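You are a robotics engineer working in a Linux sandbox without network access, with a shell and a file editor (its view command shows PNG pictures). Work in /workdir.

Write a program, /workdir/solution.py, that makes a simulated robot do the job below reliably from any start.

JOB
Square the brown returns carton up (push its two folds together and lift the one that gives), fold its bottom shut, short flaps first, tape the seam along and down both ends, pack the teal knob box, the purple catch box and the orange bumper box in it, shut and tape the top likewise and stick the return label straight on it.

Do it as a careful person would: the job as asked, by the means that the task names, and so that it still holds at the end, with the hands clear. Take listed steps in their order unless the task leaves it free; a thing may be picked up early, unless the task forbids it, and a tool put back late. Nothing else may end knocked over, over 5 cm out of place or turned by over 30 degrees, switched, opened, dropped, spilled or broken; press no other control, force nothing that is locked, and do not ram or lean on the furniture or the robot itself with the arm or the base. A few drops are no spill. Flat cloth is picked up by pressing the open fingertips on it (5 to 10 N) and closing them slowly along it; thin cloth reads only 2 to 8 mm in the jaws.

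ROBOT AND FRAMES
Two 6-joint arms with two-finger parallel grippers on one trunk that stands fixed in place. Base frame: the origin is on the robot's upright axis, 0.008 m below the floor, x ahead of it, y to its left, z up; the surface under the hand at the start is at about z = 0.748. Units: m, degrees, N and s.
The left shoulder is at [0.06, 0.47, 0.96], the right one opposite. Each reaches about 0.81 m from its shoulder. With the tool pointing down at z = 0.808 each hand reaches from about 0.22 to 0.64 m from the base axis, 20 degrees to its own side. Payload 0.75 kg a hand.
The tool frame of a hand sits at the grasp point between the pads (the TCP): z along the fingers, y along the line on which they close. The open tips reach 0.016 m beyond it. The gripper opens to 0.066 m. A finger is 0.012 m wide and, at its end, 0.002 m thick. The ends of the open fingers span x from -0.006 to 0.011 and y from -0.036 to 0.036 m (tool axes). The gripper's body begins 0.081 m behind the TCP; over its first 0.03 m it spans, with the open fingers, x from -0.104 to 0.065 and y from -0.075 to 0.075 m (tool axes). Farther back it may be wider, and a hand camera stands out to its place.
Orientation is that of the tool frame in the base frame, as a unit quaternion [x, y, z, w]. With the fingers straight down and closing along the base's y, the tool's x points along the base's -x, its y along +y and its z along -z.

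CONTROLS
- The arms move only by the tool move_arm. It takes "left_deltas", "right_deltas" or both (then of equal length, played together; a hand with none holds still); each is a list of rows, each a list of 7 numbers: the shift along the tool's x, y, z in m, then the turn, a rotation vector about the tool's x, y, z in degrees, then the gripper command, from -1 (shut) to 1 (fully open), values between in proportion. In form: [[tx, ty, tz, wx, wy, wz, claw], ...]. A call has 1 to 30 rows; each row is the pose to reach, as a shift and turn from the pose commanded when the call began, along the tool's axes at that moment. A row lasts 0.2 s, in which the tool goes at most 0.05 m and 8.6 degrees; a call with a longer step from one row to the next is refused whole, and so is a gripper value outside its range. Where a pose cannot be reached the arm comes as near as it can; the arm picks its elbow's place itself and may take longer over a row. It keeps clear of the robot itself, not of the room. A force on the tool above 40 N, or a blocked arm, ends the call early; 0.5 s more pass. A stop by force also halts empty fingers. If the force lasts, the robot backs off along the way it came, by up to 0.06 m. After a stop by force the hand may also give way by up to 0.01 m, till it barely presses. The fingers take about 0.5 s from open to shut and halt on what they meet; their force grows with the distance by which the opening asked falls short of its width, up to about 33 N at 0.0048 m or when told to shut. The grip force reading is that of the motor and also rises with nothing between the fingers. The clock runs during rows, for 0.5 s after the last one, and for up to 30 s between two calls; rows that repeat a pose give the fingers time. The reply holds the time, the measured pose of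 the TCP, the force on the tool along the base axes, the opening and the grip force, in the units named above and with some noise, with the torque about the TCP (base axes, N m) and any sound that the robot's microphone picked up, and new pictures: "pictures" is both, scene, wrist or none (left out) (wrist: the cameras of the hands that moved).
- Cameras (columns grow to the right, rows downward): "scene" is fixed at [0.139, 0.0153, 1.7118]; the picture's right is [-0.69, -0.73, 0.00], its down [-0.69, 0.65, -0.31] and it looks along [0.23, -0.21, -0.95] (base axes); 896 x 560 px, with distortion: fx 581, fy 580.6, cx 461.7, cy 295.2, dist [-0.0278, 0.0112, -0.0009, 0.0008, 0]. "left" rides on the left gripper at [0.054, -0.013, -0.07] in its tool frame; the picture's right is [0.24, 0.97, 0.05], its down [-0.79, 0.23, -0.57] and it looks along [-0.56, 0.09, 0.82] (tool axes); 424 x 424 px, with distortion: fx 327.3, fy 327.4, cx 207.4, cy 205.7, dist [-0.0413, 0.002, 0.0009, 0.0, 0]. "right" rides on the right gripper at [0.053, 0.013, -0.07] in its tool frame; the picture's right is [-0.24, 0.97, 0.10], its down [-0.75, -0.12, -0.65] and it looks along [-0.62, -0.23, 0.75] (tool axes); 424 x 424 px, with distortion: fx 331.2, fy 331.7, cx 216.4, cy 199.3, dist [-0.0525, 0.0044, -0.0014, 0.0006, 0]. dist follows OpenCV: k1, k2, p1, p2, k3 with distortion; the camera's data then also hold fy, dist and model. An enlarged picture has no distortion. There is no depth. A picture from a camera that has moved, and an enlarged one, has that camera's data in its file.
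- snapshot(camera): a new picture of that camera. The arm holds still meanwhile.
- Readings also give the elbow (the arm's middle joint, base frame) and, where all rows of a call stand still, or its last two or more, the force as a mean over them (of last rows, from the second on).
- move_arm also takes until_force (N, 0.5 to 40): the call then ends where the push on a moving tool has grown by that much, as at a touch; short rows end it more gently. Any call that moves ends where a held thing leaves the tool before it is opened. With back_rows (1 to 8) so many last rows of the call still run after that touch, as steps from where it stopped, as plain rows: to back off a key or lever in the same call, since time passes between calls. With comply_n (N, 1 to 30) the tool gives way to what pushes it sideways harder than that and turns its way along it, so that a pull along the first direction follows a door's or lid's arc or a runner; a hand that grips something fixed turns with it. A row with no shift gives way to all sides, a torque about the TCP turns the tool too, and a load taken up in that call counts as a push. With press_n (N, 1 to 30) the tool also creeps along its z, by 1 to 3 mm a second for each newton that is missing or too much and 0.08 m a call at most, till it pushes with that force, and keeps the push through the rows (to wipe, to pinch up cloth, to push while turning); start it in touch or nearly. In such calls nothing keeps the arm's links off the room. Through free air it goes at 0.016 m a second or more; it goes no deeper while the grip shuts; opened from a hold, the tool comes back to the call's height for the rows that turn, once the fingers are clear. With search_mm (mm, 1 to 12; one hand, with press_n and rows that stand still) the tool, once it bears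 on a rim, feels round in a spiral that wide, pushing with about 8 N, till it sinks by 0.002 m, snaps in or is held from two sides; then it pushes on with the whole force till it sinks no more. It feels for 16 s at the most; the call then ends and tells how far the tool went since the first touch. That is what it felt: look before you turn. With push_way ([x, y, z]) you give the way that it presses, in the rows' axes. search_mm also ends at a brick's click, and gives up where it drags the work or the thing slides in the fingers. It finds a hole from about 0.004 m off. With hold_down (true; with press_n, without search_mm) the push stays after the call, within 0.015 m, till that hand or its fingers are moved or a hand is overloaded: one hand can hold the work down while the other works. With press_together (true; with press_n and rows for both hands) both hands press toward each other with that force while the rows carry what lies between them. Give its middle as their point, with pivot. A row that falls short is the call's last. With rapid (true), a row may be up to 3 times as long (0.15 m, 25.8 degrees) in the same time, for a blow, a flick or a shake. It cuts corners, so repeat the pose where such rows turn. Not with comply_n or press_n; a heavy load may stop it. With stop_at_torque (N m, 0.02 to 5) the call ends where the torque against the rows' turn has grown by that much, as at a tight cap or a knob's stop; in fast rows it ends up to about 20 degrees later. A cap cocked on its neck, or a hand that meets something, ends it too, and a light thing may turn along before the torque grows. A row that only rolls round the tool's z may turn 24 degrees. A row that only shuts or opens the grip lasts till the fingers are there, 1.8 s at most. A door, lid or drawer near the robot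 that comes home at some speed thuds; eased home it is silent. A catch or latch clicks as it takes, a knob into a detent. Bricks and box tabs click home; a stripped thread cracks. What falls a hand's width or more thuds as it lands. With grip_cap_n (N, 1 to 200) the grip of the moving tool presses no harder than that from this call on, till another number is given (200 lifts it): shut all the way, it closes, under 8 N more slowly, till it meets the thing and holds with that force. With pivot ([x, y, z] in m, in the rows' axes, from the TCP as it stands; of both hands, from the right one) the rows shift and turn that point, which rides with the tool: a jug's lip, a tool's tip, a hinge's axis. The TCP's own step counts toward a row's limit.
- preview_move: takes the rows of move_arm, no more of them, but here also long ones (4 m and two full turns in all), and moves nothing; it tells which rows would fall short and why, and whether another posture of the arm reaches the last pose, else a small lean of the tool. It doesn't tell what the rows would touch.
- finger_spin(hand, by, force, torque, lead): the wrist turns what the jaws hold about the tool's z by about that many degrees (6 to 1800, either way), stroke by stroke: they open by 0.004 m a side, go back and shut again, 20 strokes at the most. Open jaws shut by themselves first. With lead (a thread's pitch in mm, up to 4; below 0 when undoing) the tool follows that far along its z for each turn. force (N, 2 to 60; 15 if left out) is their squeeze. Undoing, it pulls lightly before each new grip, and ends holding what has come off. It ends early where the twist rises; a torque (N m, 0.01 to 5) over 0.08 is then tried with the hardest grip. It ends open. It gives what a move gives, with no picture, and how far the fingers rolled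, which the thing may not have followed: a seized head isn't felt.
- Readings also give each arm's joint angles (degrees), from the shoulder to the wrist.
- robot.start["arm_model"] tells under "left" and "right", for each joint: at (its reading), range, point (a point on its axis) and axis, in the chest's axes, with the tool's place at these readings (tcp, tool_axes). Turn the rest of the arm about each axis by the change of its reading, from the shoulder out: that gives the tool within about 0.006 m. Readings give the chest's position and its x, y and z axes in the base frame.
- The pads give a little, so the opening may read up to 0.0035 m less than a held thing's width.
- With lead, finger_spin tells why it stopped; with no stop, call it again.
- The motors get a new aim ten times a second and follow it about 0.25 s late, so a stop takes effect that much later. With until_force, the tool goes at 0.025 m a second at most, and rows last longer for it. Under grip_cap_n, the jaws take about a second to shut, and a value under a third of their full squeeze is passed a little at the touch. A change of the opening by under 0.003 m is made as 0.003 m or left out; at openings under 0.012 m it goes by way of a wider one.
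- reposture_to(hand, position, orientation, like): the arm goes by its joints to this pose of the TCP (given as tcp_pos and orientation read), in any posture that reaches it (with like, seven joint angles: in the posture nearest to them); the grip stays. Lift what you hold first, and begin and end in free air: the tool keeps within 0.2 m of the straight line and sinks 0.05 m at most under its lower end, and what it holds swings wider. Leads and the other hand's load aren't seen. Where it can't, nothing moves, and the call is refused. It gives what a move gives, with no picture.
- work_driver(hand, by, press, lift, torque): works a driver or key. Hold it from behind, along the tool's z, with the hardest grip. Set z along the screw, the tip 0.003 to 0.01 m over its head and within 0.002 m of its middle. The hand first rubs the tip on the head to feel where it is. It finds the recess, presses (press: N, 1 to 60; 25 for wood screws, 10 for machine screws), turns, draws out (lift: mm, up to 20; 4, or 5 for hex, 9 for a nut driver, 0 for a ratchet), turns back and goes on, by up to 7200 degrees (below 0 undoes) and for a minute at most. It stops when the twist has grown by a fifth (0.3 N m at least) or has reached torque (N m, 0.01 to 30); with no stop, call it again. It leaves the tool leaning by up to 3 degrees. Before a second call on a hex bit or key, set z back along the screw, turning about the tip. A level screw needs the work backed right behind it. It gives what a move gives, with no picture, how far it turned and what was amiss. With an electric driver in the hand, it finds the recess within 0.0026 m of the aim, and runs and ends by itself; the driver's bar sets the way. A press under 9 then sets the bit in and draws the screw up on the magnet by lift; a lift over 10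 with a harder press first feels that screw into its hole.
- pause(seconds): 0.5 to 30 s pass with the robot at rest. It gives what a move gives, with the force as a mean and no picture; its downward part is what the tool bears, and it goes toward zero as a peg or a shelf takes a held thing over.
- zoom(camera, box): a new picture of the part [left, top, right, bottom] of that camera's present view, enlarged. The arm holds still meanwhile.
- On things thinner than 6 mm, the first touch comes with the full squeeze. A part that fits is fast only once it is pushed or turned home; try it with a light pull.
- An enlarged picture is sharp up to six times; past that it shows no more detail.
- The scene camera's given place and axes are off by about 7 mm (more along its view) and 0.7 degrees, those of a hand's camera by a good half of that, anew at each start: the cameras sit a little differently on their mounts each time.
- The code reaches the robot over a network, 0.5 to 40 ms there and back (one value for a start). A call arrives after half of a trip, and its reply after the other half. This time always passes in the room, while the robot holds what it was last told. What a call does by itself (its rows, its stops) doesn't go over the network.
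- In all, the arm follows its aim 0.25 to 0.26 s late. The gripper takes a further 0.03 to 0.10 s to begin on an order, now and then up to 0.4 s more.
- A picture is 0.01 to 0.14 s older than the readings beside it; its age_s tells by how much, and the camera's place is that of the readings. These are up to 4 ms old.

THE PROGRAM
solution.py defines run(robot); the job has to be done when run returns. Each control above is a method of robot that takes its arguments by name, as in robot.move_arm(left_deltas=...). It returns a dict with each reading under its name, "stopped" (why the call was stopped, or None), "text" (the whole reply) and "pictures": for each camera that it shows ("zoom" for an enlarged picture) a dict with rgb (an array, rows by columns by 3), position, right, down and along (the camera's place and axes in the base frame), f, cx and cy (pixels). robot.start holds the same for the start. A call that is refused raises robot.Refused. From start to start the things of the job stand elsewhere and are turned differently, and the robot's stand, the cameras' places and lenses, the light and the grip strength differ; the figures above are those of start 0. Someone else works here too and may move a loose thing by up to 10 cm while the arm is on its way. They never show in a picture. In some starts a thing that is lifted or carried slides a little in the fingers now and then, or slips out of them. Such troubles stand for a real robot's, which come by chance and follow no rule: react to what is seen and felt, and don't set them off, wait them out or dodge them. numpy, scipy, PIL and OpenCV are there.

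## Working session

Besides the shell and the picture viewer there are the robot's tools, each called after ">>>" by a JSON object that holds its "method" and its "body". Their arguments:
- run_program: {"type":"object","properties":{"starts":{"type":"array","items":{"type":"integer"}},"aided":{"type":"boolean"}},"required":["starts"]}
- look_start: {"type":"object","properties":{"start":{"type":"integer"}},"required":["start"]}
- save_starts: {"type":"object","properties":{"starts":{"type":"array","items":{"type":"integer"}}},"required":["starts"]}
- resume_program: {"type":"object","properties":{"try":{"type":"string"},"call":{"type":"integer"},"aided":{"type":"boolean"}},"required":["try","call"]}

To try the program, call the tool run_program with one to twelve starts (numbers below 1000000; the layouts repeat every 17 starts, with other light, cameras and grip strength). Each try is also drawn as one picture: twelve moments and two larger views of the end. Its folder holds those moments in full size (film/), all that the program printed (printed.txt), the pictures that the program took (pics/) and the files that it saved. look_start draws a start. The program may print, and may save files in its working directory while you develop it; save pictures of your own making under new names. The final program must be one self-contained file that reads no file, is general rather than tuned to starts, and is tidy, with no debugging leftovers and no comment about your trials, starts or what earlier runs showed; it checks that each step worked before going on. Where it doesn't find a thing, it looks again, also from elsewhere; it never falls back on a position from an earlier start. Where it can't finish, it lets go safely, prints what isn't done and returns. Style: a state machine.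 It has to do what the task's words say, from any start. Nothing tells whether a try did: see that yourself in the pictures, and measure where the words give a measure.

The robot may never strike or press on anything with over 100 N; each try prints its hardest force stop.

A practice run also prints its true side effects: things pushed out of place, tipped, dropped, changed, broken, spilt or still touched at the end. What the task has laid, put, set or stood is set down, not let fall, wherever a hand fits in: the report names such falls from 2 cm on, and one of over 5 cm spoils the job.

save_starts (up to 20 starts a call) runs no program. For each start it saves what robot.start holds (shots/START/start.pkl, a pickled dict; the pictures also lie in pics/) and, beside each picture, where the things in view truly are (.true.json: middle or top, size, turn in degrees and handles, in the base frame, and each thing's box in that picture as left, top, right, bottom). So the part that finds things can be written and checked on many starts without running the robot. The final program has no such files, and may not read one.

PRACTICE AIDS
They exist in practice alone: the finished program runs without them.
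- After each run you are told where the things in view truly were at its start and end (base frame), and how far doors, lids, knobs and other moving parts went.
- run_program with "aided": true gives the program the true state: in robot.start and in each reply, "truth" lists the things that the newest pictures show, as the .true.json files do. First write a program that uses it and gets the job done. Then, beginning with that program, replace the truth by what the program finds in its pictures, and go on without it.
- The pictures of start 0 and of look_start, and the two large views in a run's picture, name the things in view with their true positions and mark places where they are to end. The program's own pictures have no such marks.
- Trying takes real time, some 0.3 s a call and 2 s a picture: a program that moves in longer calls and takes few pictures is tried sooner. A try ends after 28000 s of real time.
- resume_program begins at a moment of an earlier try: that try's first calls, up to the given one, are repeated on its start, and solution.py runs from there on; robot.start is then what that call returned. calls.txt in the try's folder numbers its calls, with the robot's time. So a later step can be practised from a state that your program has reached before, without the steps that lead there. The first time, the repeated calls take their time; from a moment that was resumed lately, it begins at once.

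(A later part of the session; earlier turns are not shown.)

View /workdir/v/a.jpg

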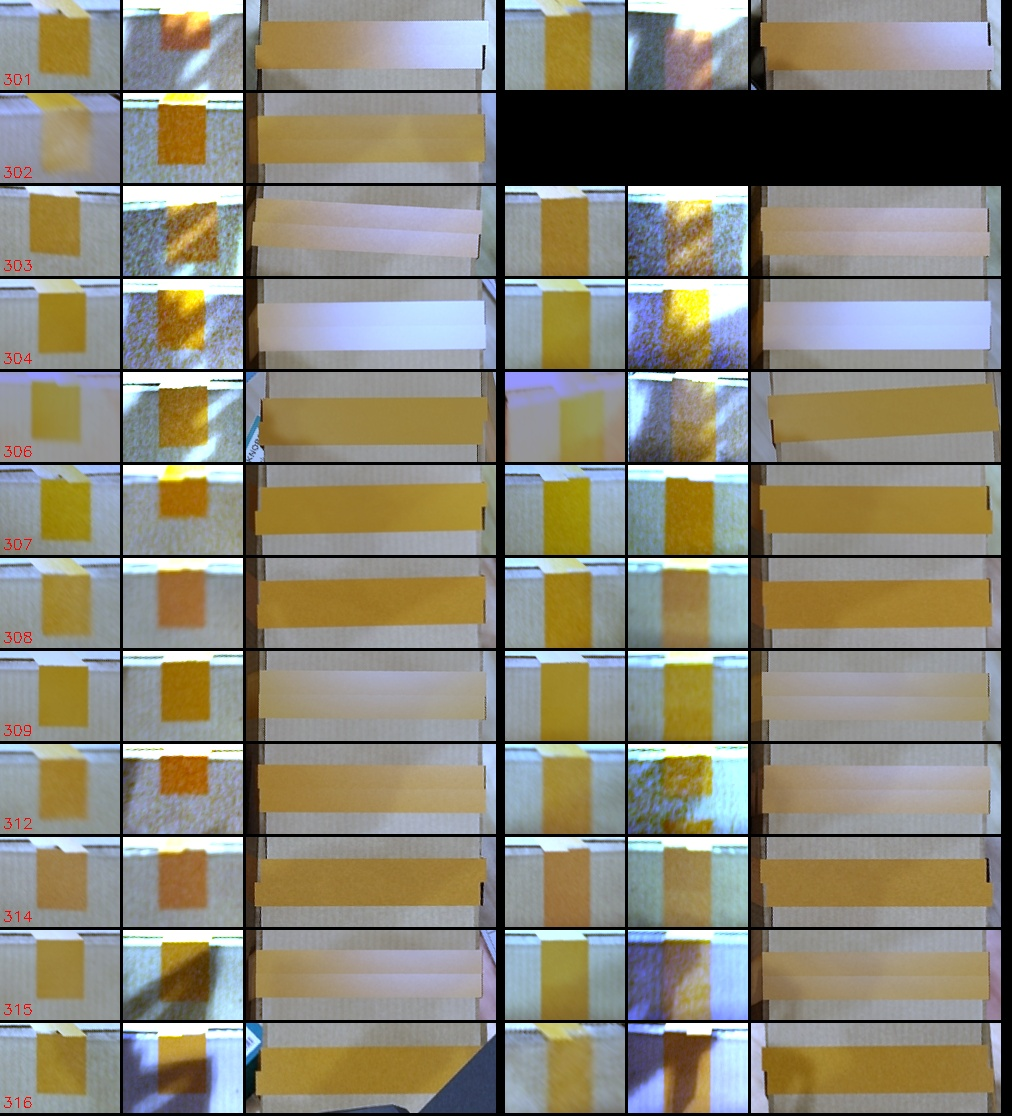

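```bash
cd /workdir; ls; wc -l src/*
```

```text
B
DRY
F
G
L
P
PIC
PP
R
S
T
TC
TT
__pycache__
_e.py
build.sh
cache
dry.py
dry.sh
ed.py
exp
last.sh
mk.sh
mont.py
off.py
pics
runs
shots
sim.py
solution.py
src
start0
v
   156 src/dev0.py
    86 src/harness.py
     0 src/log.txt
   214 src/p1_geometry.py
   389 src/p2_motion.py
   210 src/p3_cameras.py
   156 src/p4_fitting.py
   195 src/p5_things.py
   356 src/p6_bench.py
   490 src/p7_carton.py
   171 src/p8_boxes.py
   255 src/p9_tape.py
   116 src/p9b_label.py
   243 src/p9c_job.py
     6 src/q_run.py
  3043 total
```

```bash
cd /workdir; cat src/p9_tape.py
```

```text
# ---------------------------------------------------------------- taping

GUN_WEIGHT = 4.4
GUN_GRIP = vec(-0.044, -0.017, -0.014)  # where the fingertips take the handle
GUN_HANG = GUN_GRIP - (0.003, 0, 0)  # where they hold it once it hangs
GUN_CREEP = 0.007  # how far it has slid on in them by the time it is laid down
GUN_BALLS = np.array([(x, -0.017, 0, 0.02) for x in (-0.135, -0.1, -0.065, -0.03)]
                     + [(*(GUN_ROLL + 0.028 * heading(way)), 0.032) for way in range(0, 360, 72)]
                     + [(0.11, -0.033, 0, 0.022)] + [(*(GUN_ROLLER + z * Z), 0.015) for z in (-0.016, 0.016)])
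WALL = END_FACE + ROLLER_RADIUS
TAPE_DOWN = 0.053
HANDIEST_SPOT = vec(0.345, -0.165, -33)  # x, y and yaw of the carton that suit both arms' reach best

# Lifted by its handle, the gun swings in the fingers until the handle meets the hand's camera.
GUN_IN_HAND = aim(0, 51).T
HELD_GUN = Cargo(GUN, 2 * GUN_HANDLE.half[1], GUN_WEIGHT, np.c_[(GUN_BALLS[:, :3] - GUN_HANG) @ GUN_IN_HAND.T, GUN_BALLS[:, 3]],
                 -GUN_IN_HAND @ GUN_HANG, GUN_IN_HAND @ (GUN_ROLLER - GUN_HANG), GUN_IN_HAND[:, 2])

# A stroke of the roller has stations (along, up, lean) on the way in, on the carton and on the
# way out, the force with which it bears (along, up), the rips that are heard if the tape takes
# and the spots (along, up) where the tape is then seen. Bearing on an end wall makes the gun
# twist in the jaws, so there the hand twists against that.
Stroke = namedtuple("Stroke", "way_in run way_out force rips spots twist", defaults=[0])
UP_FAR_END = Stroke([(WALL + 0.035, -0.03, 0), (WALL + 0.02, -TAPE_DOWN, 0)],
                    [(WALL - 0.003, -TAPE_DOWN, 0), (WALL - 0.003, -0.006, 2)], [(WALL + 0.005, 0, 3), (WALL, 0.032, 6)],
                    (-4.5, 0), 2, [(END_FACE + 0.001, up) for up in (-0.015, -0.035)], 6)
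FAR_SEAM = Stroke([(0.097, 0.032, 8)], [(0.097, ROLLER_RADIUS, 8), (0.025, ROLLER_RADIUS, 8)], [(0.025, 0.034, 8)],
                  (0, -9), 2, [(along, 0.004) for along in (0.1, 0.08, 0.06, 0.04, 0.02)])
NEAR_SEAM = Stroke([(0.025, 0.034, 40)], [(0.03, ROLLER_RADIUS, 40), (-0.108, ROLLER_RADIUS, 52)], [(-0.112, 0.026, 56)],
                   (0, -10.5), 5, [(-along, 0.004) for along in (0, 0.02, 0.04, 0.06, 0.08, 0.1)])
DOWN_NEAR_END = Stroke([(-WALL - 0.02, 0.022, 56), (-WALL - 0.02, -0.016, 57)],
                       [(-WALL, -0.016, 58), (-WALL, -TAPE_DOWN - 0.007, 58)],
                       [(-WALL - 0.025, -TAPE_DOWN + 0.005, 55), (-WALL - 0.025, 0.02, 48), (-WALL, 0.06, 35)],
                       (4.5, 0), 2, [(-END_FACE - 0.001, up) for up in (-0.015, -0.035)], -6)
FIRST_HALF, SECOND_HALF = [UP_FAR_END, FAR_SEAM], [NEAR_SEAM, DOWN_NEAR_END]
STROKES = FIRST_HALF + SECOND_HALF


class Taping:
    """One side's strokes: those still to be made, and those made, by whether the tape was heard to take."""

    def __init__(self):
        self.to_do, self.taken, self.missed = STROKES.copy(), [], []


def roller_at(carton, along, up, lean, roller):
    """The hand's waypoint with the roller, given in its axes, at a place on the carton and the gun leaning back."""
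    nose = sin(lean) * carton.along - cos(lean) * Z
    axes = np.column_stack([nose, np.cross(nose, carton.across), -carton.across]) @ GUN_IN_HAND.T
    return Waypoint(carton.top(along, 0, up) - axes @ roller, axes, SHUT, bend=1 if lean < 25 else -1)


def roller_path(carton, strokes, roller=HELD_GUN.nose):
    return [roller_at(carton, *station, roller) for stroke in strokes for station in stroke.way_in + stroke.run + stroke.way_out]


def sight_gun(bench):
    """Looks how far the gun has swung in the fingers, which sets its roller aside."""
    arm = bench.mover.arms[RIGHT]
    place, axes = bench.mover.true_pose(RIGHT)

    def pose(params):
        gun_axes = axes @ to_matrix(np.r_[0, params[2:]]) @ GUN_IN_HAND
        return place - gun_axes @ (GUN_HANG + params[0] * X + params[1] * Z), gun_axes

    views = [bench.eyes.scene(bench.things[CARTON].top(), 0.3), bench.eyes.wrist(LEFT)]
    gun, arm.cargo = arm.cargo, EMPTY
    fitter = Fitter(lambda params: assemble([GUN_SHAPE], *pose(params)), list(map(bench.eyes.correct, views)), bench.others())
    arm.cargo = gun
    swung, = fitter.search([vec(0, 0, swing, 0) for swing in range(-24, 13)], blur=0.002)
    fit = fitter.refine(swung, vec(0.003, 0.003, 2, 2))
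    origin, gun_axes = pose(fit)
    aside = ((origin + gun_axes @ GUN_ROLLER - place) @ axes - gun.nose) @ gun.upside
    LOG("gun", fit, fitter.support(fit), aside)
    if fitter.support(fit) > 0.22:
        arm.cargo = gun._replace(nose=gun.nose + aside * gun.upside)


def flap_holds(carton):
    """Ways for the open left fingertips to come down on both long flaps and press them shut."""
    for along, pitch in itertools.product((-0.04, -0.055, -0.07), (45, 40, 35)):
        yield [Waypoint(carton.top(along, 0, up), aim(carton.yaw - 12, pitch), claw, -press * Z) for up, claw, press in
               ((0.1, OPEN, 0), (0.045, OPEN, 0), (0.025, 0.6, 5), (0.004, 0.5, 13))]


def side_holds(carton):
    """Ways for the back of a left finger to press on the carton's top edge; its tip would pierce the board."""
    for swing, pitch in itertools.product((52, 47, 42), (19, 22)):
        down = Waypoint(carton.top(-0.02, 0.052, 0.005), aim(carton.yaw - swing, pitch, -90), SHUT, -11 * Z - carton.along)
        yield [moved(down, 0.06 * Z + 0.02 * carton.across), moved(down, 0.01 * Z), down]


def best_left_hold(mover, carton, ways):
    return easiest(ways(carton), lambda path: mover.ease(LEFT, path, (FLAT, CARTON)))


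def work_ease(mover, carton):
    """Rates a place for the standing carton by how easily the hands fold and tape it there."""
    arm = mover.arms[RIGHT]
    cargo, arm.cargo = arm.cargo, EMPTY
    eases = [best_left_hold(mover, carton, ways)[1] for ways in (flap_holds, side_holds)]
    eases += [best_fold(mover, carton, side)[1] for side in (FAR_END, LEFT_SIDE)]
    arm.cargo = HELD_GUN
    eases += [mover.ease(RIGHT, roller_path(carton, half), (CARTON, GUN, *BOXES)) for half in (FIRST_HALF, SECOND_HALF)]
    arm.cargo = cargo
    return min(eases)


def work_spot(bench, posture):
    """The standing carton at a place where the hands can fold and tape it."""
    return nearest_stand(bench, HANDIEST_SPOT, posture, lambda place: [bearing(RIGHT, place) - 80],
                         lambda carton: [carton.footprint(HAND_ROOM)], functools.partial(work_ease, bench.mover))


def gun_path(mover, params):
    """From above the gun's handle down to the grip on it."""
    origin, axes = pose_of(params)
    grips = [Waypoint(origin + axes @ GUN_GRIP + GUN_HALF_THICKNESS * Z, aim(params[2] + twist, pitch), 0.5)
             for twist in (0, 6, -6) for pitch in (55, 62, 70, 78)]
    return easiest(([moved(grip, 0.1 * Z), moved(grip, 0.04 * Z), grip] for grip in grips),
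                   lambda path: mover.ease(RIGHT, path, (GUN, TABLE, CARTON)))[0]


def grip_gun(bench):
    mover = bench.mover
    mover.go(0.07, 2, **bench.approach(GUN, lambda: {RIGHT: gun_path(mover, bench.things[GUN].params)}))
    mover.grip(RIGHT, SHUT, 6, grip_cap_n=20)


def lift_gun(bench):
    """Lifts the gun in a grip that lets it swing onto its rest, then grips it with all force."""
    bench.lift(RIGHT, HELD_GUN, 0.09)
    bench.mover.grip(RIGHT, SHUT, grip_cap_n=200)


def lay_gun(bench, params):
    mover = bench.mover
    mover.arms[RIGHT].cargo = EMPTY
    path = gun_path(mover, slid(params, -GUN_CREEP * heading(params[2])))
    mover.arms[RIGHT].cargo = HELD_GUN
    lowering = [moved(path[-1], up * Z)._replace(claw=SHUT) for up in (0.06, 0.01, 0)]
    mover.travel(right=lowering)
    mover.go(0.07, 2, right=lowering)
    mover.arms[RIGHT].cargo, bench.things[GUN].params = EMPTY, params
    bench.note(GUN)
    mover.grip(RIGHT, path[-1].claw)
    mover.go(right=path[::-1])


def roll(bench, stroke, taping):
    """Feels for the carton with the roller and runs it through a stroke; returns whether the tape was heard to take.

    A stroke that has missed before is made harder, and then a little to either side.
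    """
    mover, carton, arm = bench.mover, bench.things[CARTON], bench.mover.arms[RIGHT]
    misses = taping.missed.count(stroke)
    twist = turn(2, stroke.twist * (1 + 0.7 * min(misses, 2)))
    sideways = (0, 0, 0.011, -0.011)[misses % 4]
    force = stroke.force[0] * carton.along + stroke.force[1] * Z
    mover.sounds.clear()
    mover.go(0.06, 2, right=roller_path(carton, [stroke], arm.cargo.nose)[:1])
    sight_gun(bench)
    way_in, run, way_out = ([roller_at(carton, *station, arm.cargo.nose + sideways * arm.cargo.upside) for station in part]
                            for part in stroke[:3])
    mover.go(0.06, right=way_in)
    off = -mover.error(RIGHT) * Z * bool(stroke.twist)
    mover.go(0.06, 0, right=[moved(run[0], off)])

    def bear_on(waypoints, speed):
        mover.go(speed, right=[Waypoint(waypoint.place + off, waypoint.axes @ twist, SHUT, force) for waypoint in waypoints])

    for _ in range(8):
        bear_on(run[:1], 0.04)
        error, to_roller = mover.error(RIGHT), run[0].axes @ arm.cargo.nose
        above = (error + off) @ (to_roller / to_roller[2] if stroke.twist else Z)
        LOG("  bear", vec((error + off) @ carton.across, above))
        require(abs(above) < 0.021, "the roller has missed its place on the carton")
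        miss = (-0.7 * above if stroke.twist else error[2] + 0.003) * Z - 0.6 * (error + off) @ carton.across * carton.across
        off += miss
        if np.linalg.norm(miss) < 0.003 or off @ unit(force) > 0.027:
            break
    TRACE(mover, bench, True, carton.top())
    bear_on(run, 0.015)
    TRACE(mover, bench, True, carton.top())
    mover.check_hold(RIGHT)
    mover.go(0.06, 0, right=way_out)
    LOG("rips", mover.sounds.count("rip"))
    taken = mover.sounds.count("rip") >= stroke.rips
    (taping.taken if taken else taping.missed).append(stroke)
    return taken


def tape_seam(bench, taping):
    """Makes the strokes that are still to be made, while the left hand holds the carton."""
    mover = bench.mover
    mover.travel(right=roller_path(bench.things[CARTON], taping.to_do[:1]))
    ways = flap_holds if taping.to_do[0] in FIRST_HALF else side_holds
    hold = bench.approach(CARTON, lambda: {LEFT: best_left_hold(mover, bench.things[CARTON], ways)[0]})[LEFT]
    mover.go(0.05, 2, left=hold)
    require(mover.error(LEFT)[2] < 0.008, "the long flaps do not go down")
    bench.rivals = [bench.things[CARTON]]
    bench.note(CARTON, bench.things[CARTON].with_flaps(LONG_FLAPS, 90))
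    bench.glance(CARTON, [LEFT])
    for stroke in taping.to_do.copy():
        if stroke == NEAR_SEAM and ways is flap_holds:
            lifted, hold = moved(hold[-1], 0.04 * Z), best_left_hold(mover, bench.things[CARTON], side_holds)[0]
            mover.go(0.08, left=[lifted, *hold])
            mover.change_wrist(RIGHT, roller_path(bench.things[CARTON], SECOND_HALF, mover.arms[RIGHT].cargo.nose))
        taken = roll(bench, stroke, taping)
        if not taken:
            mover.go(0.06, 0, right=roller_path(bench.things[CARTON], [stroke])[:1])
            bench.glance(CARTON, [LEFT])
            taken = roll(bench, stroke, taping)
        carton = bench.things[CARTON]
        if stroke == FAR_SEAM and not carton.taped:
            require(taken, "the tape has not taken")
            bench.note(CARTON, Carton(carton.posture, carton.params, taped=True))
        taping.to_do.remove(stroke)
    mover.go(0.08, left=hold[::-1])
    bench.rivals = []


def looks_bare(carton, views, along, up):
    """Whether all views of a spot on the seam's line show it in the colour that the board has to its sides."""
    spot = carton.top(along, 0, up)
    points = spot + np.multiply.outer([(-0.013, -0.006, 0.006, 0.013), (-0.055, -0.043, 0.043, 0.055)], carton.across)
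    contrasts = []
    for view in views:
        seen = view.sees(points)
        if seen.any(1).all() and unit(view.place - spot) @ (Z if up > 0 else np.sign(along) * carton.along) > 0.3:
            tone = np.log(sample(view.rgb, view.project(points)) + 10.0)
            tape, board = (np.median(tints[shown]) for tints, shown in zip(tone[..., 0] - tone[..., 2], seen))
            contrasts.append(abs(tape - board))
    SPOT(round(max(contrasts, default=-1), 2))
    return max(contrasts, default=1) < 0.22


def missing_strokes(bench, taping):
    """Looks at the seam and at both ends; returns the strokes from the first to the last that has left no tape.

    Glare can hide tape, so a stroke that has twice been heard to take counts as done.
    """
    views = []
    for aside in (0, -20, 20):
        carton = bench.things[CARTON]
        for hand, end, swing in ((RIGHT, 1, -55), (LEFT, -1, 15)):
            bench.watch(carton.top(end * END_FACE), [hand], swing + aside, end * carton.along)
        carton = bench.look(CARTON)
        views += bench.views
        bare = [index for index, stroke in enumerate(STROKES) for spot in stroke.spots
                if taping.taken.count(stroke) < 2 and looks_bare(carton, views, *spot)]
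        LOG("bare", bare, SPOT())
        if not bare:
            return []
    return STROKES[bare[0]:bare[-1] + 1]
```

```bash
cd /workdir; cat src/p2_motion.py
```

```text
# ---------------------------------------------------------------- motion

ROW_TIME = 0.2
JOINT_STEP = vec(5, 4.5, 6, 10, 8, 10)  # degrees per row through free air
SAFE_GAP = 0.03
MOST_LAG = 0.045  # a hand that trails its command by much more counts as blocked
NOUGHT = np.zeros(3)
OPEN, SHUT = 1.0, -1.0

# Where a hand's fingertips are to be, how it is turned, its claw, the force that it exerts and,
# where that matters, the sign of its wrist's bend.
Waypoint = namedtuple("Waypoint", "place axes claw force bend", defaults=[NOUGHT, 0])

# What a hand holds: its name, width and weight and, in the hand's axes, its covering balls, its centre
# of mass, the point with which it presses and a direction that must not come to point downward.
Cargo = namedtuple("Cargo", "name width weight balls centre nose upside", defaults=[NOUGHT] * 3)
EMPTY = Cargo(None, 0, 0, NO_BALLS)


def require(condition, trouble):
    if not condition:
        raise Setback(trouble)


def moved(waypoint, by):
    """The waypoint shifted and relieved of its force."""
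    return Waypoint(waypoint.place + by, waypoint.axes, waypoint.claw)


def line(start, end, count):
    """Evenly spaced waypoints after `start` and up to `end`."""
    shares = np.arange(1, count + 1)[:, None] / count
    turns = start.axes @ to_matrix(shares * to_vector(start.axes.T @ end.axes))
    return [Waypoint(start.place + share * (end.place - start.place), axes, end.claw,
                     start.force + share * (end.force - start.force)) for share, axes in zip(shares, turns)]


def rows_needed(start, end, speed):
    return math.ceil(max(np.linalg.norm(end.place - start.place) / (speed * ROW_TIME),
                         np.linalg.norm(end.force - start.force) / 2, angle_between(start.axes, end.axes) / 6, 1))


def rows_apart(q, other_q):
    return np.linalg.norm((q - other_q) / JOINT_STEP, axis=-1)


def joint_line(start, end):
    return np.linspace(start, end, int(2 * rows_apart(start, end)) + 2)


def claw_for(opening):
    return min(opening / 0.033 - 1, OPEN)


class Arm:
    """One arm: its calibration, what it was last told and what it holds."""

    def __init__(self, hand):
        self.hand = hand
        self.offset = np.zeros(6)  # true joint angles less the read ones
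        self.mount = np.zeros(6)  # shift and turn of its camera from the stated place
        self.sense = np.zeros(6)  # the way each joint last moved
        self.claw, self.force = OPEN, NOUGHT
        self.cargo = EMPTY
        self.q = None  # true joint angles that it is meant to have
        self.sent = None  # TCP pose that the robot holds as its command

    @property
    def pose(self):
        return forward(self.hand, self.q)

    @property
    def waypoint(self):
        return Waypoint(*self.pose, self.claw, self.force)

    def nose(self, q):
        place, axes = forward(self.hand, q)
        return place + axes @ self.cargo.nose

    def margin(self, q):
        """Degrees left to the nearest joint limit."""
        read = q - self.offset
        return np.minimum(read - JOINT_LOW, JOINT_HIGH - read).min(-1)

    def follow(self, q, path, straight=0):
        """The joint angles at each of some closely spaced waypoints, going on from q.

        Where the wrist is within so many degrees of `straight`, it bends on through instead of the forearm rolling round.
        """
        joints = []
        for waypoint in path:
            joints.append(nearest(inverse(self.hand, waypoint.place, waypoint.axes), q))
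            q = joints[-1] if abs(joints[-1][4]) >= straight else q
        return joints

    def way_along(self, path):
        """The joint angles at each of some closely spaced waypoints, the first being where the arm is."""
        for straight in (0, 12):
            q = np.array(self.follow(self.q, path, straight))
            if self.margin(q).min() >= min(self.margin(q[0]) - 0.5, 0):
                return q
            LOG("reach", self.hand, q[self.margin(q).argmin()], self.margin(q).argmin(), len(q))
        raise Setback(f"a move is beyond the {self.hand} arm's reach")

    def postures(self, path):
        """The joint angles at each waypoint, with the wrist bent the way that suits the whole path."""
        q = [inverse(self.hand, path[0].place, path[0].axes)]
        for start, end in zip(path, path[1:]):
            q += self.follow(q[-1], [end])
            if abs(q[-1][3] - q[-2][3]) > 30 or q[-1][4] * q[-2][4] < 0:
                q[-1] = self.follow(q[-2], line(start, end, rows_needed(start, end, 0.07)))[-1]
        q = np.array(q)
        other = other_wrist(q[0]) + (q - q[0]) * (1, 1, 1, 1, -1, 1)
        if path[0].bend:
            return q if path[0].bend > 0 else other
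        return max(q, other, key=lambda way: min(self.margin(way).min(), 30) - abs(way[0] - self.q).sum() / 60)

    def ready_for(self, path):
        """Whether the arm is at the start of a path, with its wrist bent the right way."""
        place, axes = self.pose
        return (np.linalg.norm(path[0].place - place) < 0.02 and angle_between(path[0].axes, axes) < 12
                and abs(self.postures(path)[0] - self.q).max() < 90)

    def balls(self, q=None, claw=None):
        return arm_balls(self.hand, self.q if q is None else q,
                         self.claw if claw is None else claw, self.cargo.balls)

    def strained(self):
        """The joint angles to aim at, so that the soft joints bear the cargo and exert the force."""
        place, axes = self.pose
        return (self.q + deflection(self.hand, self.q, place + axes @ self.cargo.centre, self.cargo.weight * Z)
                + deflection(self.hand, self.q, self.nose(self.q), self.force))

    def rows(self, steps):
        """Rows for move_arm that bring the arm truly to each (q, claw, force) in turn."""
        origin, origin_axes = self.sent
        rows = []
        for step in steps:
            before = self.strained()
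            self.q, self.claw, self.force = step
            self.sense = np.clip(self.sense + (self.strained() - before) / 0.3, -1, 1)
            place, axes = forward(self.hand, self.strained() + friction_lead(self.q, self.sense) - self.offset)
            last, last_axes = self.sent
            place, axes = self.sent = (last + limited(place - TIPS_PAST_TCP * axes[:, 2] - last, 0.049),
                                       last_axes @ to_matrix(limited(to_vector(last_axes.T @ axes), 8.5)))
            rows.append([float(v) for v in (*(place - origin) @ origin_axes, *to_vector(origin_axes.T @ axes), self.claw)])
        return rows


class Mover:
    """Moves both arms, along straight lines or on planned paths round the known obstacles."""

    def __init__(self, robot):
        self.robot = robot
        self.reading = robot.start
        self.arms = {hand: Arm(hand) for hand in HANDS}
        self.obstacles = {"shoulder plate": [SHOULDER_PLATE]}
        self.sounds = []

    def read_pose(self, hand):
        axes = Rotation.from_quat(self.reading[hand + "_orientation"]).as_matrix()
        return vec(*self.reading[hand + "_tcp_pos"]), axes

    def read_joints(self, hand):
        place, axes = self.read_pose(hand)
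        return nearest(inverse(hand, place + TIPS_PAST_TCP * axes[:, 2], axes),
                       MIRROR[hand] * np.delete(self.reading[hand + "_joint angles"], 2))

    def true_joints(self, hand):
        return self.read_joints(hand) + self.arms[hand].offset

    def true_pose(self, hand):
        return forward(hand, self.true_joints(hand))

    def error(self, hand):
        """How far the fingertips, or the nose of what they hold, are from where they are meant to be."""
        arm = self.arms[hand]
        return arm.nose(self.true_joints(hand)) - arm.nose(arm.q)

    def closing_in(self):
        """How much nearer to each other the hands are than their waypoints."""
        return (self.error(LEFT) - self.error(RIGHT)) @ unit(self.arms[RIGHT].pose[0] - self.arms[LEFT].pose[0])

    def push(self, hand):
        """What share of its sideways force a hand truly exerts, told by how far its soft waist has given."""
        arm = self.arms[hand]
        return 1 + (arm.q - self.true_joints(hand))[0] / deflection(hand, arm.q, arm.pose[0], arm.force)[0]

    def corrected(self, hand, path):
        """Waypoints shifted so as to make up for how far a hand now hangs off its own."""
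        return [waypoint._replace(place=waypoint.place - 0.8 * self.error(hand)) for waypoint in path]

    def opening(self, hand):
        return self.reading[hand + "_gripper_width"]

    def empty(self, hands):
        return [hand for hand in hands if self.arms[hand].cargo is EMPTY]

    def holding(self, hand):
        width = self.arms[hand].cargo.width
        return width - min(0.006, 0.7 * width) <= self.opening(hand) < max(width + 0.006, 0.02)

    def check_hold(self, hand):
        require(self.holding(hand), f"the {self.arms[hand].cargo.name} is not in the fingers")

    def adopt(self, hand):
        """Takes the measured pose as the commanded one, as the robot does after a stop."""
        arm = self.arms[hand]
        arm.sent, arm.q = self.read_pose(hand), self.true_joints(hand)
        arm.sense, arm.force = np.zeros(6), NOUGHT

    def anchor(self, hand):
        """Commands the present pose outright, so that later rows have a known origin."""
        for _ in range(4):
            self.adopt(hand)
            try:
                self.reading = self.robot.reposture_to(
                    hand=hand, position=list(self.reading[hand + "_tcp_pos"]),
                    orientation=list(self.reading[hand + "_orientation"]), like=list(self.reading[hand + "_joint angles"]))
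                return
            except self.robot.Refused:  # the hand is too near the robot's body
                away = (0.008 * (X + Z) @ self.read_pose(hand)[1]).tolist()
                self.reading = self.robot.move_arm(**{hand + "_deltas": [[*away, 0, 0, 0, self.arms[hand].claw]] * 2})

    def play(self, steps, hold=1, tries=3, **options):
        """Plays a list of (q, claw, force) for each hand named, one row apiece."""
        length = max(map(len, steps.values())) + hold
        steps = {hand: s + s[-1:] * (length - len(s)) for hand, s in steps.items()}
        for first in range(0, length, 30):
            rows = {hand + "_deltas": self.arms[hand].rows(s[first:first + 30]) for hand, s in steps.items()}
            self.reading = self.robot.move_arm(**rows, **options)
            self.sounds += str(self.reading.get("heard") or "").replace(",", " ").split()
            if self.reading["stopped"]:
                for hand in steps:
                    self.adopt(hand)
                raise Setback(f"the move was stopped: {self.reading['stopped']}")
            if short := re.search(r"out of reach.*?row (\d+)", self.reading["text"]):
                return self.play_on({hand: s[min(first + int(short[1]), length - 1):] for hand, s in steps.items()}, tries - 1)
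        for hand in steps:
            self.arms[hand].q = nearest(self.arms[hand].q, self.true_joints(hand))

    def play_on(self, steps, tries):
        """Takes up the steps that were left when a row fell short."""
        for hand in steps:
            self.anchor(hand)
        if tries and all(rows_apart(self.arms[hand].q, s[0][0]) < 8 or abs(s[0][0][4]) < 15 for hand, s in steps.items()):
            self.play({hand: [(q, *s[0][1:]) for q in joint_line(self.arms[hand].q, s[0][0])] + s
                       for hand, s in steps.items()}, 0, tries)
        else:
            require(all(np.linalg.norm(forward(hand, s[-1][0])[0] - self.arms[hand].pose[0]) < 0.012
                        for hand, s in steps.items()), "a move fell short")

    def go(self, speed=0.12, hold=1, **paths):
        """Takes each hand named along straight lines through its waypoints, in step."""
        lines = {hand: [self.arms[hand].waypoint] for hand in paths}
        for ends in zip(*paths.values()):
            count = max(rows_needed(lines[hand][-1], end, speed) for hand, end in zip(paths, ends))
            for hand, end in zip(paths, ends):
                lines[hand] += line(lines[hand][-1], end, count)
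        joints = {hand: self.arms[hand].way_along(lines[hand]) for hand in paths}
        splits = np.ceil(np.max([abs(np.diff(q, axis=0)).max(1) for q in joints.values()], axis=0) / 10 + 1e-6)
        steps = {}
        for hand, q in joints.items():
            steps[hand] = [(part, waypoint.claw, waypoint.force)
                           for start, end, waypoint, split in zip(q, q[1:], lines[hand][1:], splits)
                           for part in np.linspace(start, end, int(split) + 1)[1:]]
        self.play(steps, hold)

    def shift(self, speed=0.12, hold=1, **shifts):
        self.go(speed, hold, **{hand: [moved(self.arms[hand].waypoint, by)] for hand, by in shifts.items()})

    def let_down(self, hands):
        """Lowers hands until what they hold rests on something."""
        for _ in range(30):
            starts = {hand: self.arms[hand].waypoint for hand in hands}
            self.go(0.06, **{hand: [start._replace(place=start.place - 0.01 * Z)] for hand, start in starts.items()})
            if np.mean([self.error(hand)[2] for hand in hands]) > 0.007:
                break
        for hand in hands:
            self.arms[hand].cargo = EMPTY

    def change_wrist(self, hand, path):
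        """Goes to the start of a path through the straight wrist, the cargo's nose taking the shortest way."""
        arm = self.arms[hand]
        route = joint_line(arm.q, arm.postures(path)[0])
        for q, target in zip(route, np.linspace(arm.nose(route[0]), arm.nose(route[-1]), len(route))):
            q[:3] = least_squares(lambda upper: arm.nose(np.r_[upper, q[3:]]) - target, q[:3]).x
        self.play({hand: [(q, arm.claw, NOUGHT) for q in route]})

    def grip(self, hand, claw, hold=3, **options):
        self.play({hand: [(self.arms[hand].q, claw, self.arms[hand].force)]}, hold, **options)

    def wait(self, seconds):
        self.reading = self.robot.pause(seconds=seconds)

    def clearance(self, hand, q, claw=None, ignore=(), other_q=None):
        """Least gap to the obstacles, and to the other arm unless "arm" is to be ignored."""
        centres, radii = self.arms[hand].balls(q, claw)
        gaps = [(distance_to(slab, centres) - radii).min(-1)
                for name, slabs in self.obstacles.items() if name not in ignore for slab in slabs]
        column = Slab(SHOULDER[hand] - 0.06 * Z, np.eye(3), vec(0.06, 0.06, 0.1))
        gaps.append((distance_to(column, centres) - radii)[..., :-12].min(-1))
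        if "arm" not in ignore:
            others, other_radii = self.arms[LEFT if hand == RIGHT else RIGHT].balls(other_q)
            apart = np.linalg.norm(centres[..., None, :] - others[..., None, :, :], axis=-1)
            gaps.append((apart - radii[:, None] - other_radii).min((-1, -2)))
        return np.min(gaps, axis=0)

    def ease(self, hand, path, ignore=()):
        """How easily a hand passes through waypoints: 1 with ample room, below 0 not at all."""
        q = self.arms[hand].postures(path)
        gaps = self.clearance(hand, q, max(waypoint.claw for waypoint in path), ("arm", *ignore))
        return min((self.arms[hand].margin(q).min() - 1) / 8, (q[:, 2].min() - 48) / 12,
                   0.45 + abs(q[:, 4]).min() / 50, gaps.min() / 0.015, 1)

    def plan(self, hand, goal, claw, other_q):
        """Joint angles, row by row, of a free route: random trees grown from both ends, then pulled taut."""
        arm = self.arms[hand]
        ends = np.array([arm.q, goal])
        end_gaps = self.clearance(hand, ends, claw, other_q=other_q) - 0.004
        random = np.random.default_rng(0)

        def reached(start, end):
            way = joint_line(start, end)
            wanted = np.minimum((end_gaps + 0.004 * rows_apart(way[:, None], ends)).min(1), SAFE_GAP)
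            free = self.clearance(hand, way, claw, other_q=other_q) > wanted
            free &= (forward(hand, way)[1] @ arm.cargo.upside)[:, 2] > -0.2
            return end if free.all() else way[max(free.argmin() - 2, 0)]

        def extend(tree, target):
            route = min(tree, key=lambda route: rows_apart(route[-1], target))
            tree.append(route + [reached(route[-1], target)])
            return tree[-1][-1]

        trees, target = ([[arm.q]], [[goal]]), goal
        for attempt in range(1, 500):
            meeting = extend(trees[1 - attempt % 2], target)
            if extend(trees[attempt % 2], meeting) is meeting:
                break
            spread = min(1 + attempt / 8, 7)
            target = arm.q + np.clip(random.uniform(-0.3, 1.3), 0, 1) * (goal - arm.q)
            target += random.normal(size=6) * random.uniform(0, spread) * JOINT_STEP
            target[1] -= random.uniform(0, 8 * spread)
            target = target.clip(JOINT_LOW + 8, JOINT_HIGH - 8)
        else:
            raise Setback(f"there is no free path for the {hand} arm")
        corners = trees[0][-1] + trees[1][-1][-2::-1]
        route = np.vstack([joint_line(a, b) for a, b in zip(corners, corners[1:])])
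        for _ in range(60 * (attempt > 1)):
            first, last = np.sort(random.integers(-4, len(route) + 4, 2)).clip(0, len(route) - 1)
            if (reached(route[first], route[last]) == route[last]).all():
                route = np.vstack([route[:first], joint_line(route[first], route[last]), route[last + 1:]])
        return self.paced(hand, route)

    @staticmethod
    def paced(hand, q):
        """Spreads rows over a path in joint space, easing in and out."""
        places, axes = forward(hand, q)
        effort = np.max([np.linalg.norm(np.diff(places, axis=0), axis=1) / 0.036,
                         [angle_between(a, b) / 6.5 for a, b in zip(axes, axes[1:])],
                         abs(np.diff(q, axis=0) / JOINT_STEP).max(1)], axis=0)
        done = np.r_[0, np.cumsum(effort + 1e-9)]
        pace = np.r_[0.4, np.ones(math.ceil(done[-1]) - 1), 0.5, 0.2]
        marks = np.cumsum(pace) / pace.sum() * done[-1]
        return np.column_stack([np.interp(marks, done, joint) for joint in q.T])

    def travel(self, hold=1, **paths):
        """Takes each hand named to the start of its path on a free route; both at once where that is safe."""
        routes = {}
        for hand, path in paths.items():
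            arm = self.arms[hand]
            goal = arm.postures(path)[0]
            if arm.margin(goal) < 0:
                LOG("reach", hand, goal)
                raise Setback(f"a place is beyond the {hand} arm's reach")
            other_q = next(iter(routes.values()))[-1] if routes else None
            routes[hand] = self.plan(hand, goal, max(path[0].claw, arm.claw), other_q)
        steps = {hand: [(q, paths[hand][0].claw, NOUGHT) for q in route] for hand, route in routes.items()}
        if len(routes) == 2:
            rows = np.arange(max(map(len, routes.values())))
            left, right = (routes[hand].take(rows, axis=0, mode="clip") for hand in HANDS)
            gaps = self.clearance(LEFT, left, ignore=self.obstacles, other_q=right)
            if gaps.min() < min(SAFE_GAP, gaps[0], gaps[-1]):
                first = next(iter(paths))
                self.play({first: steps.pop(first)}, 0)
        if steps:
            self.play(steps, hold)
```

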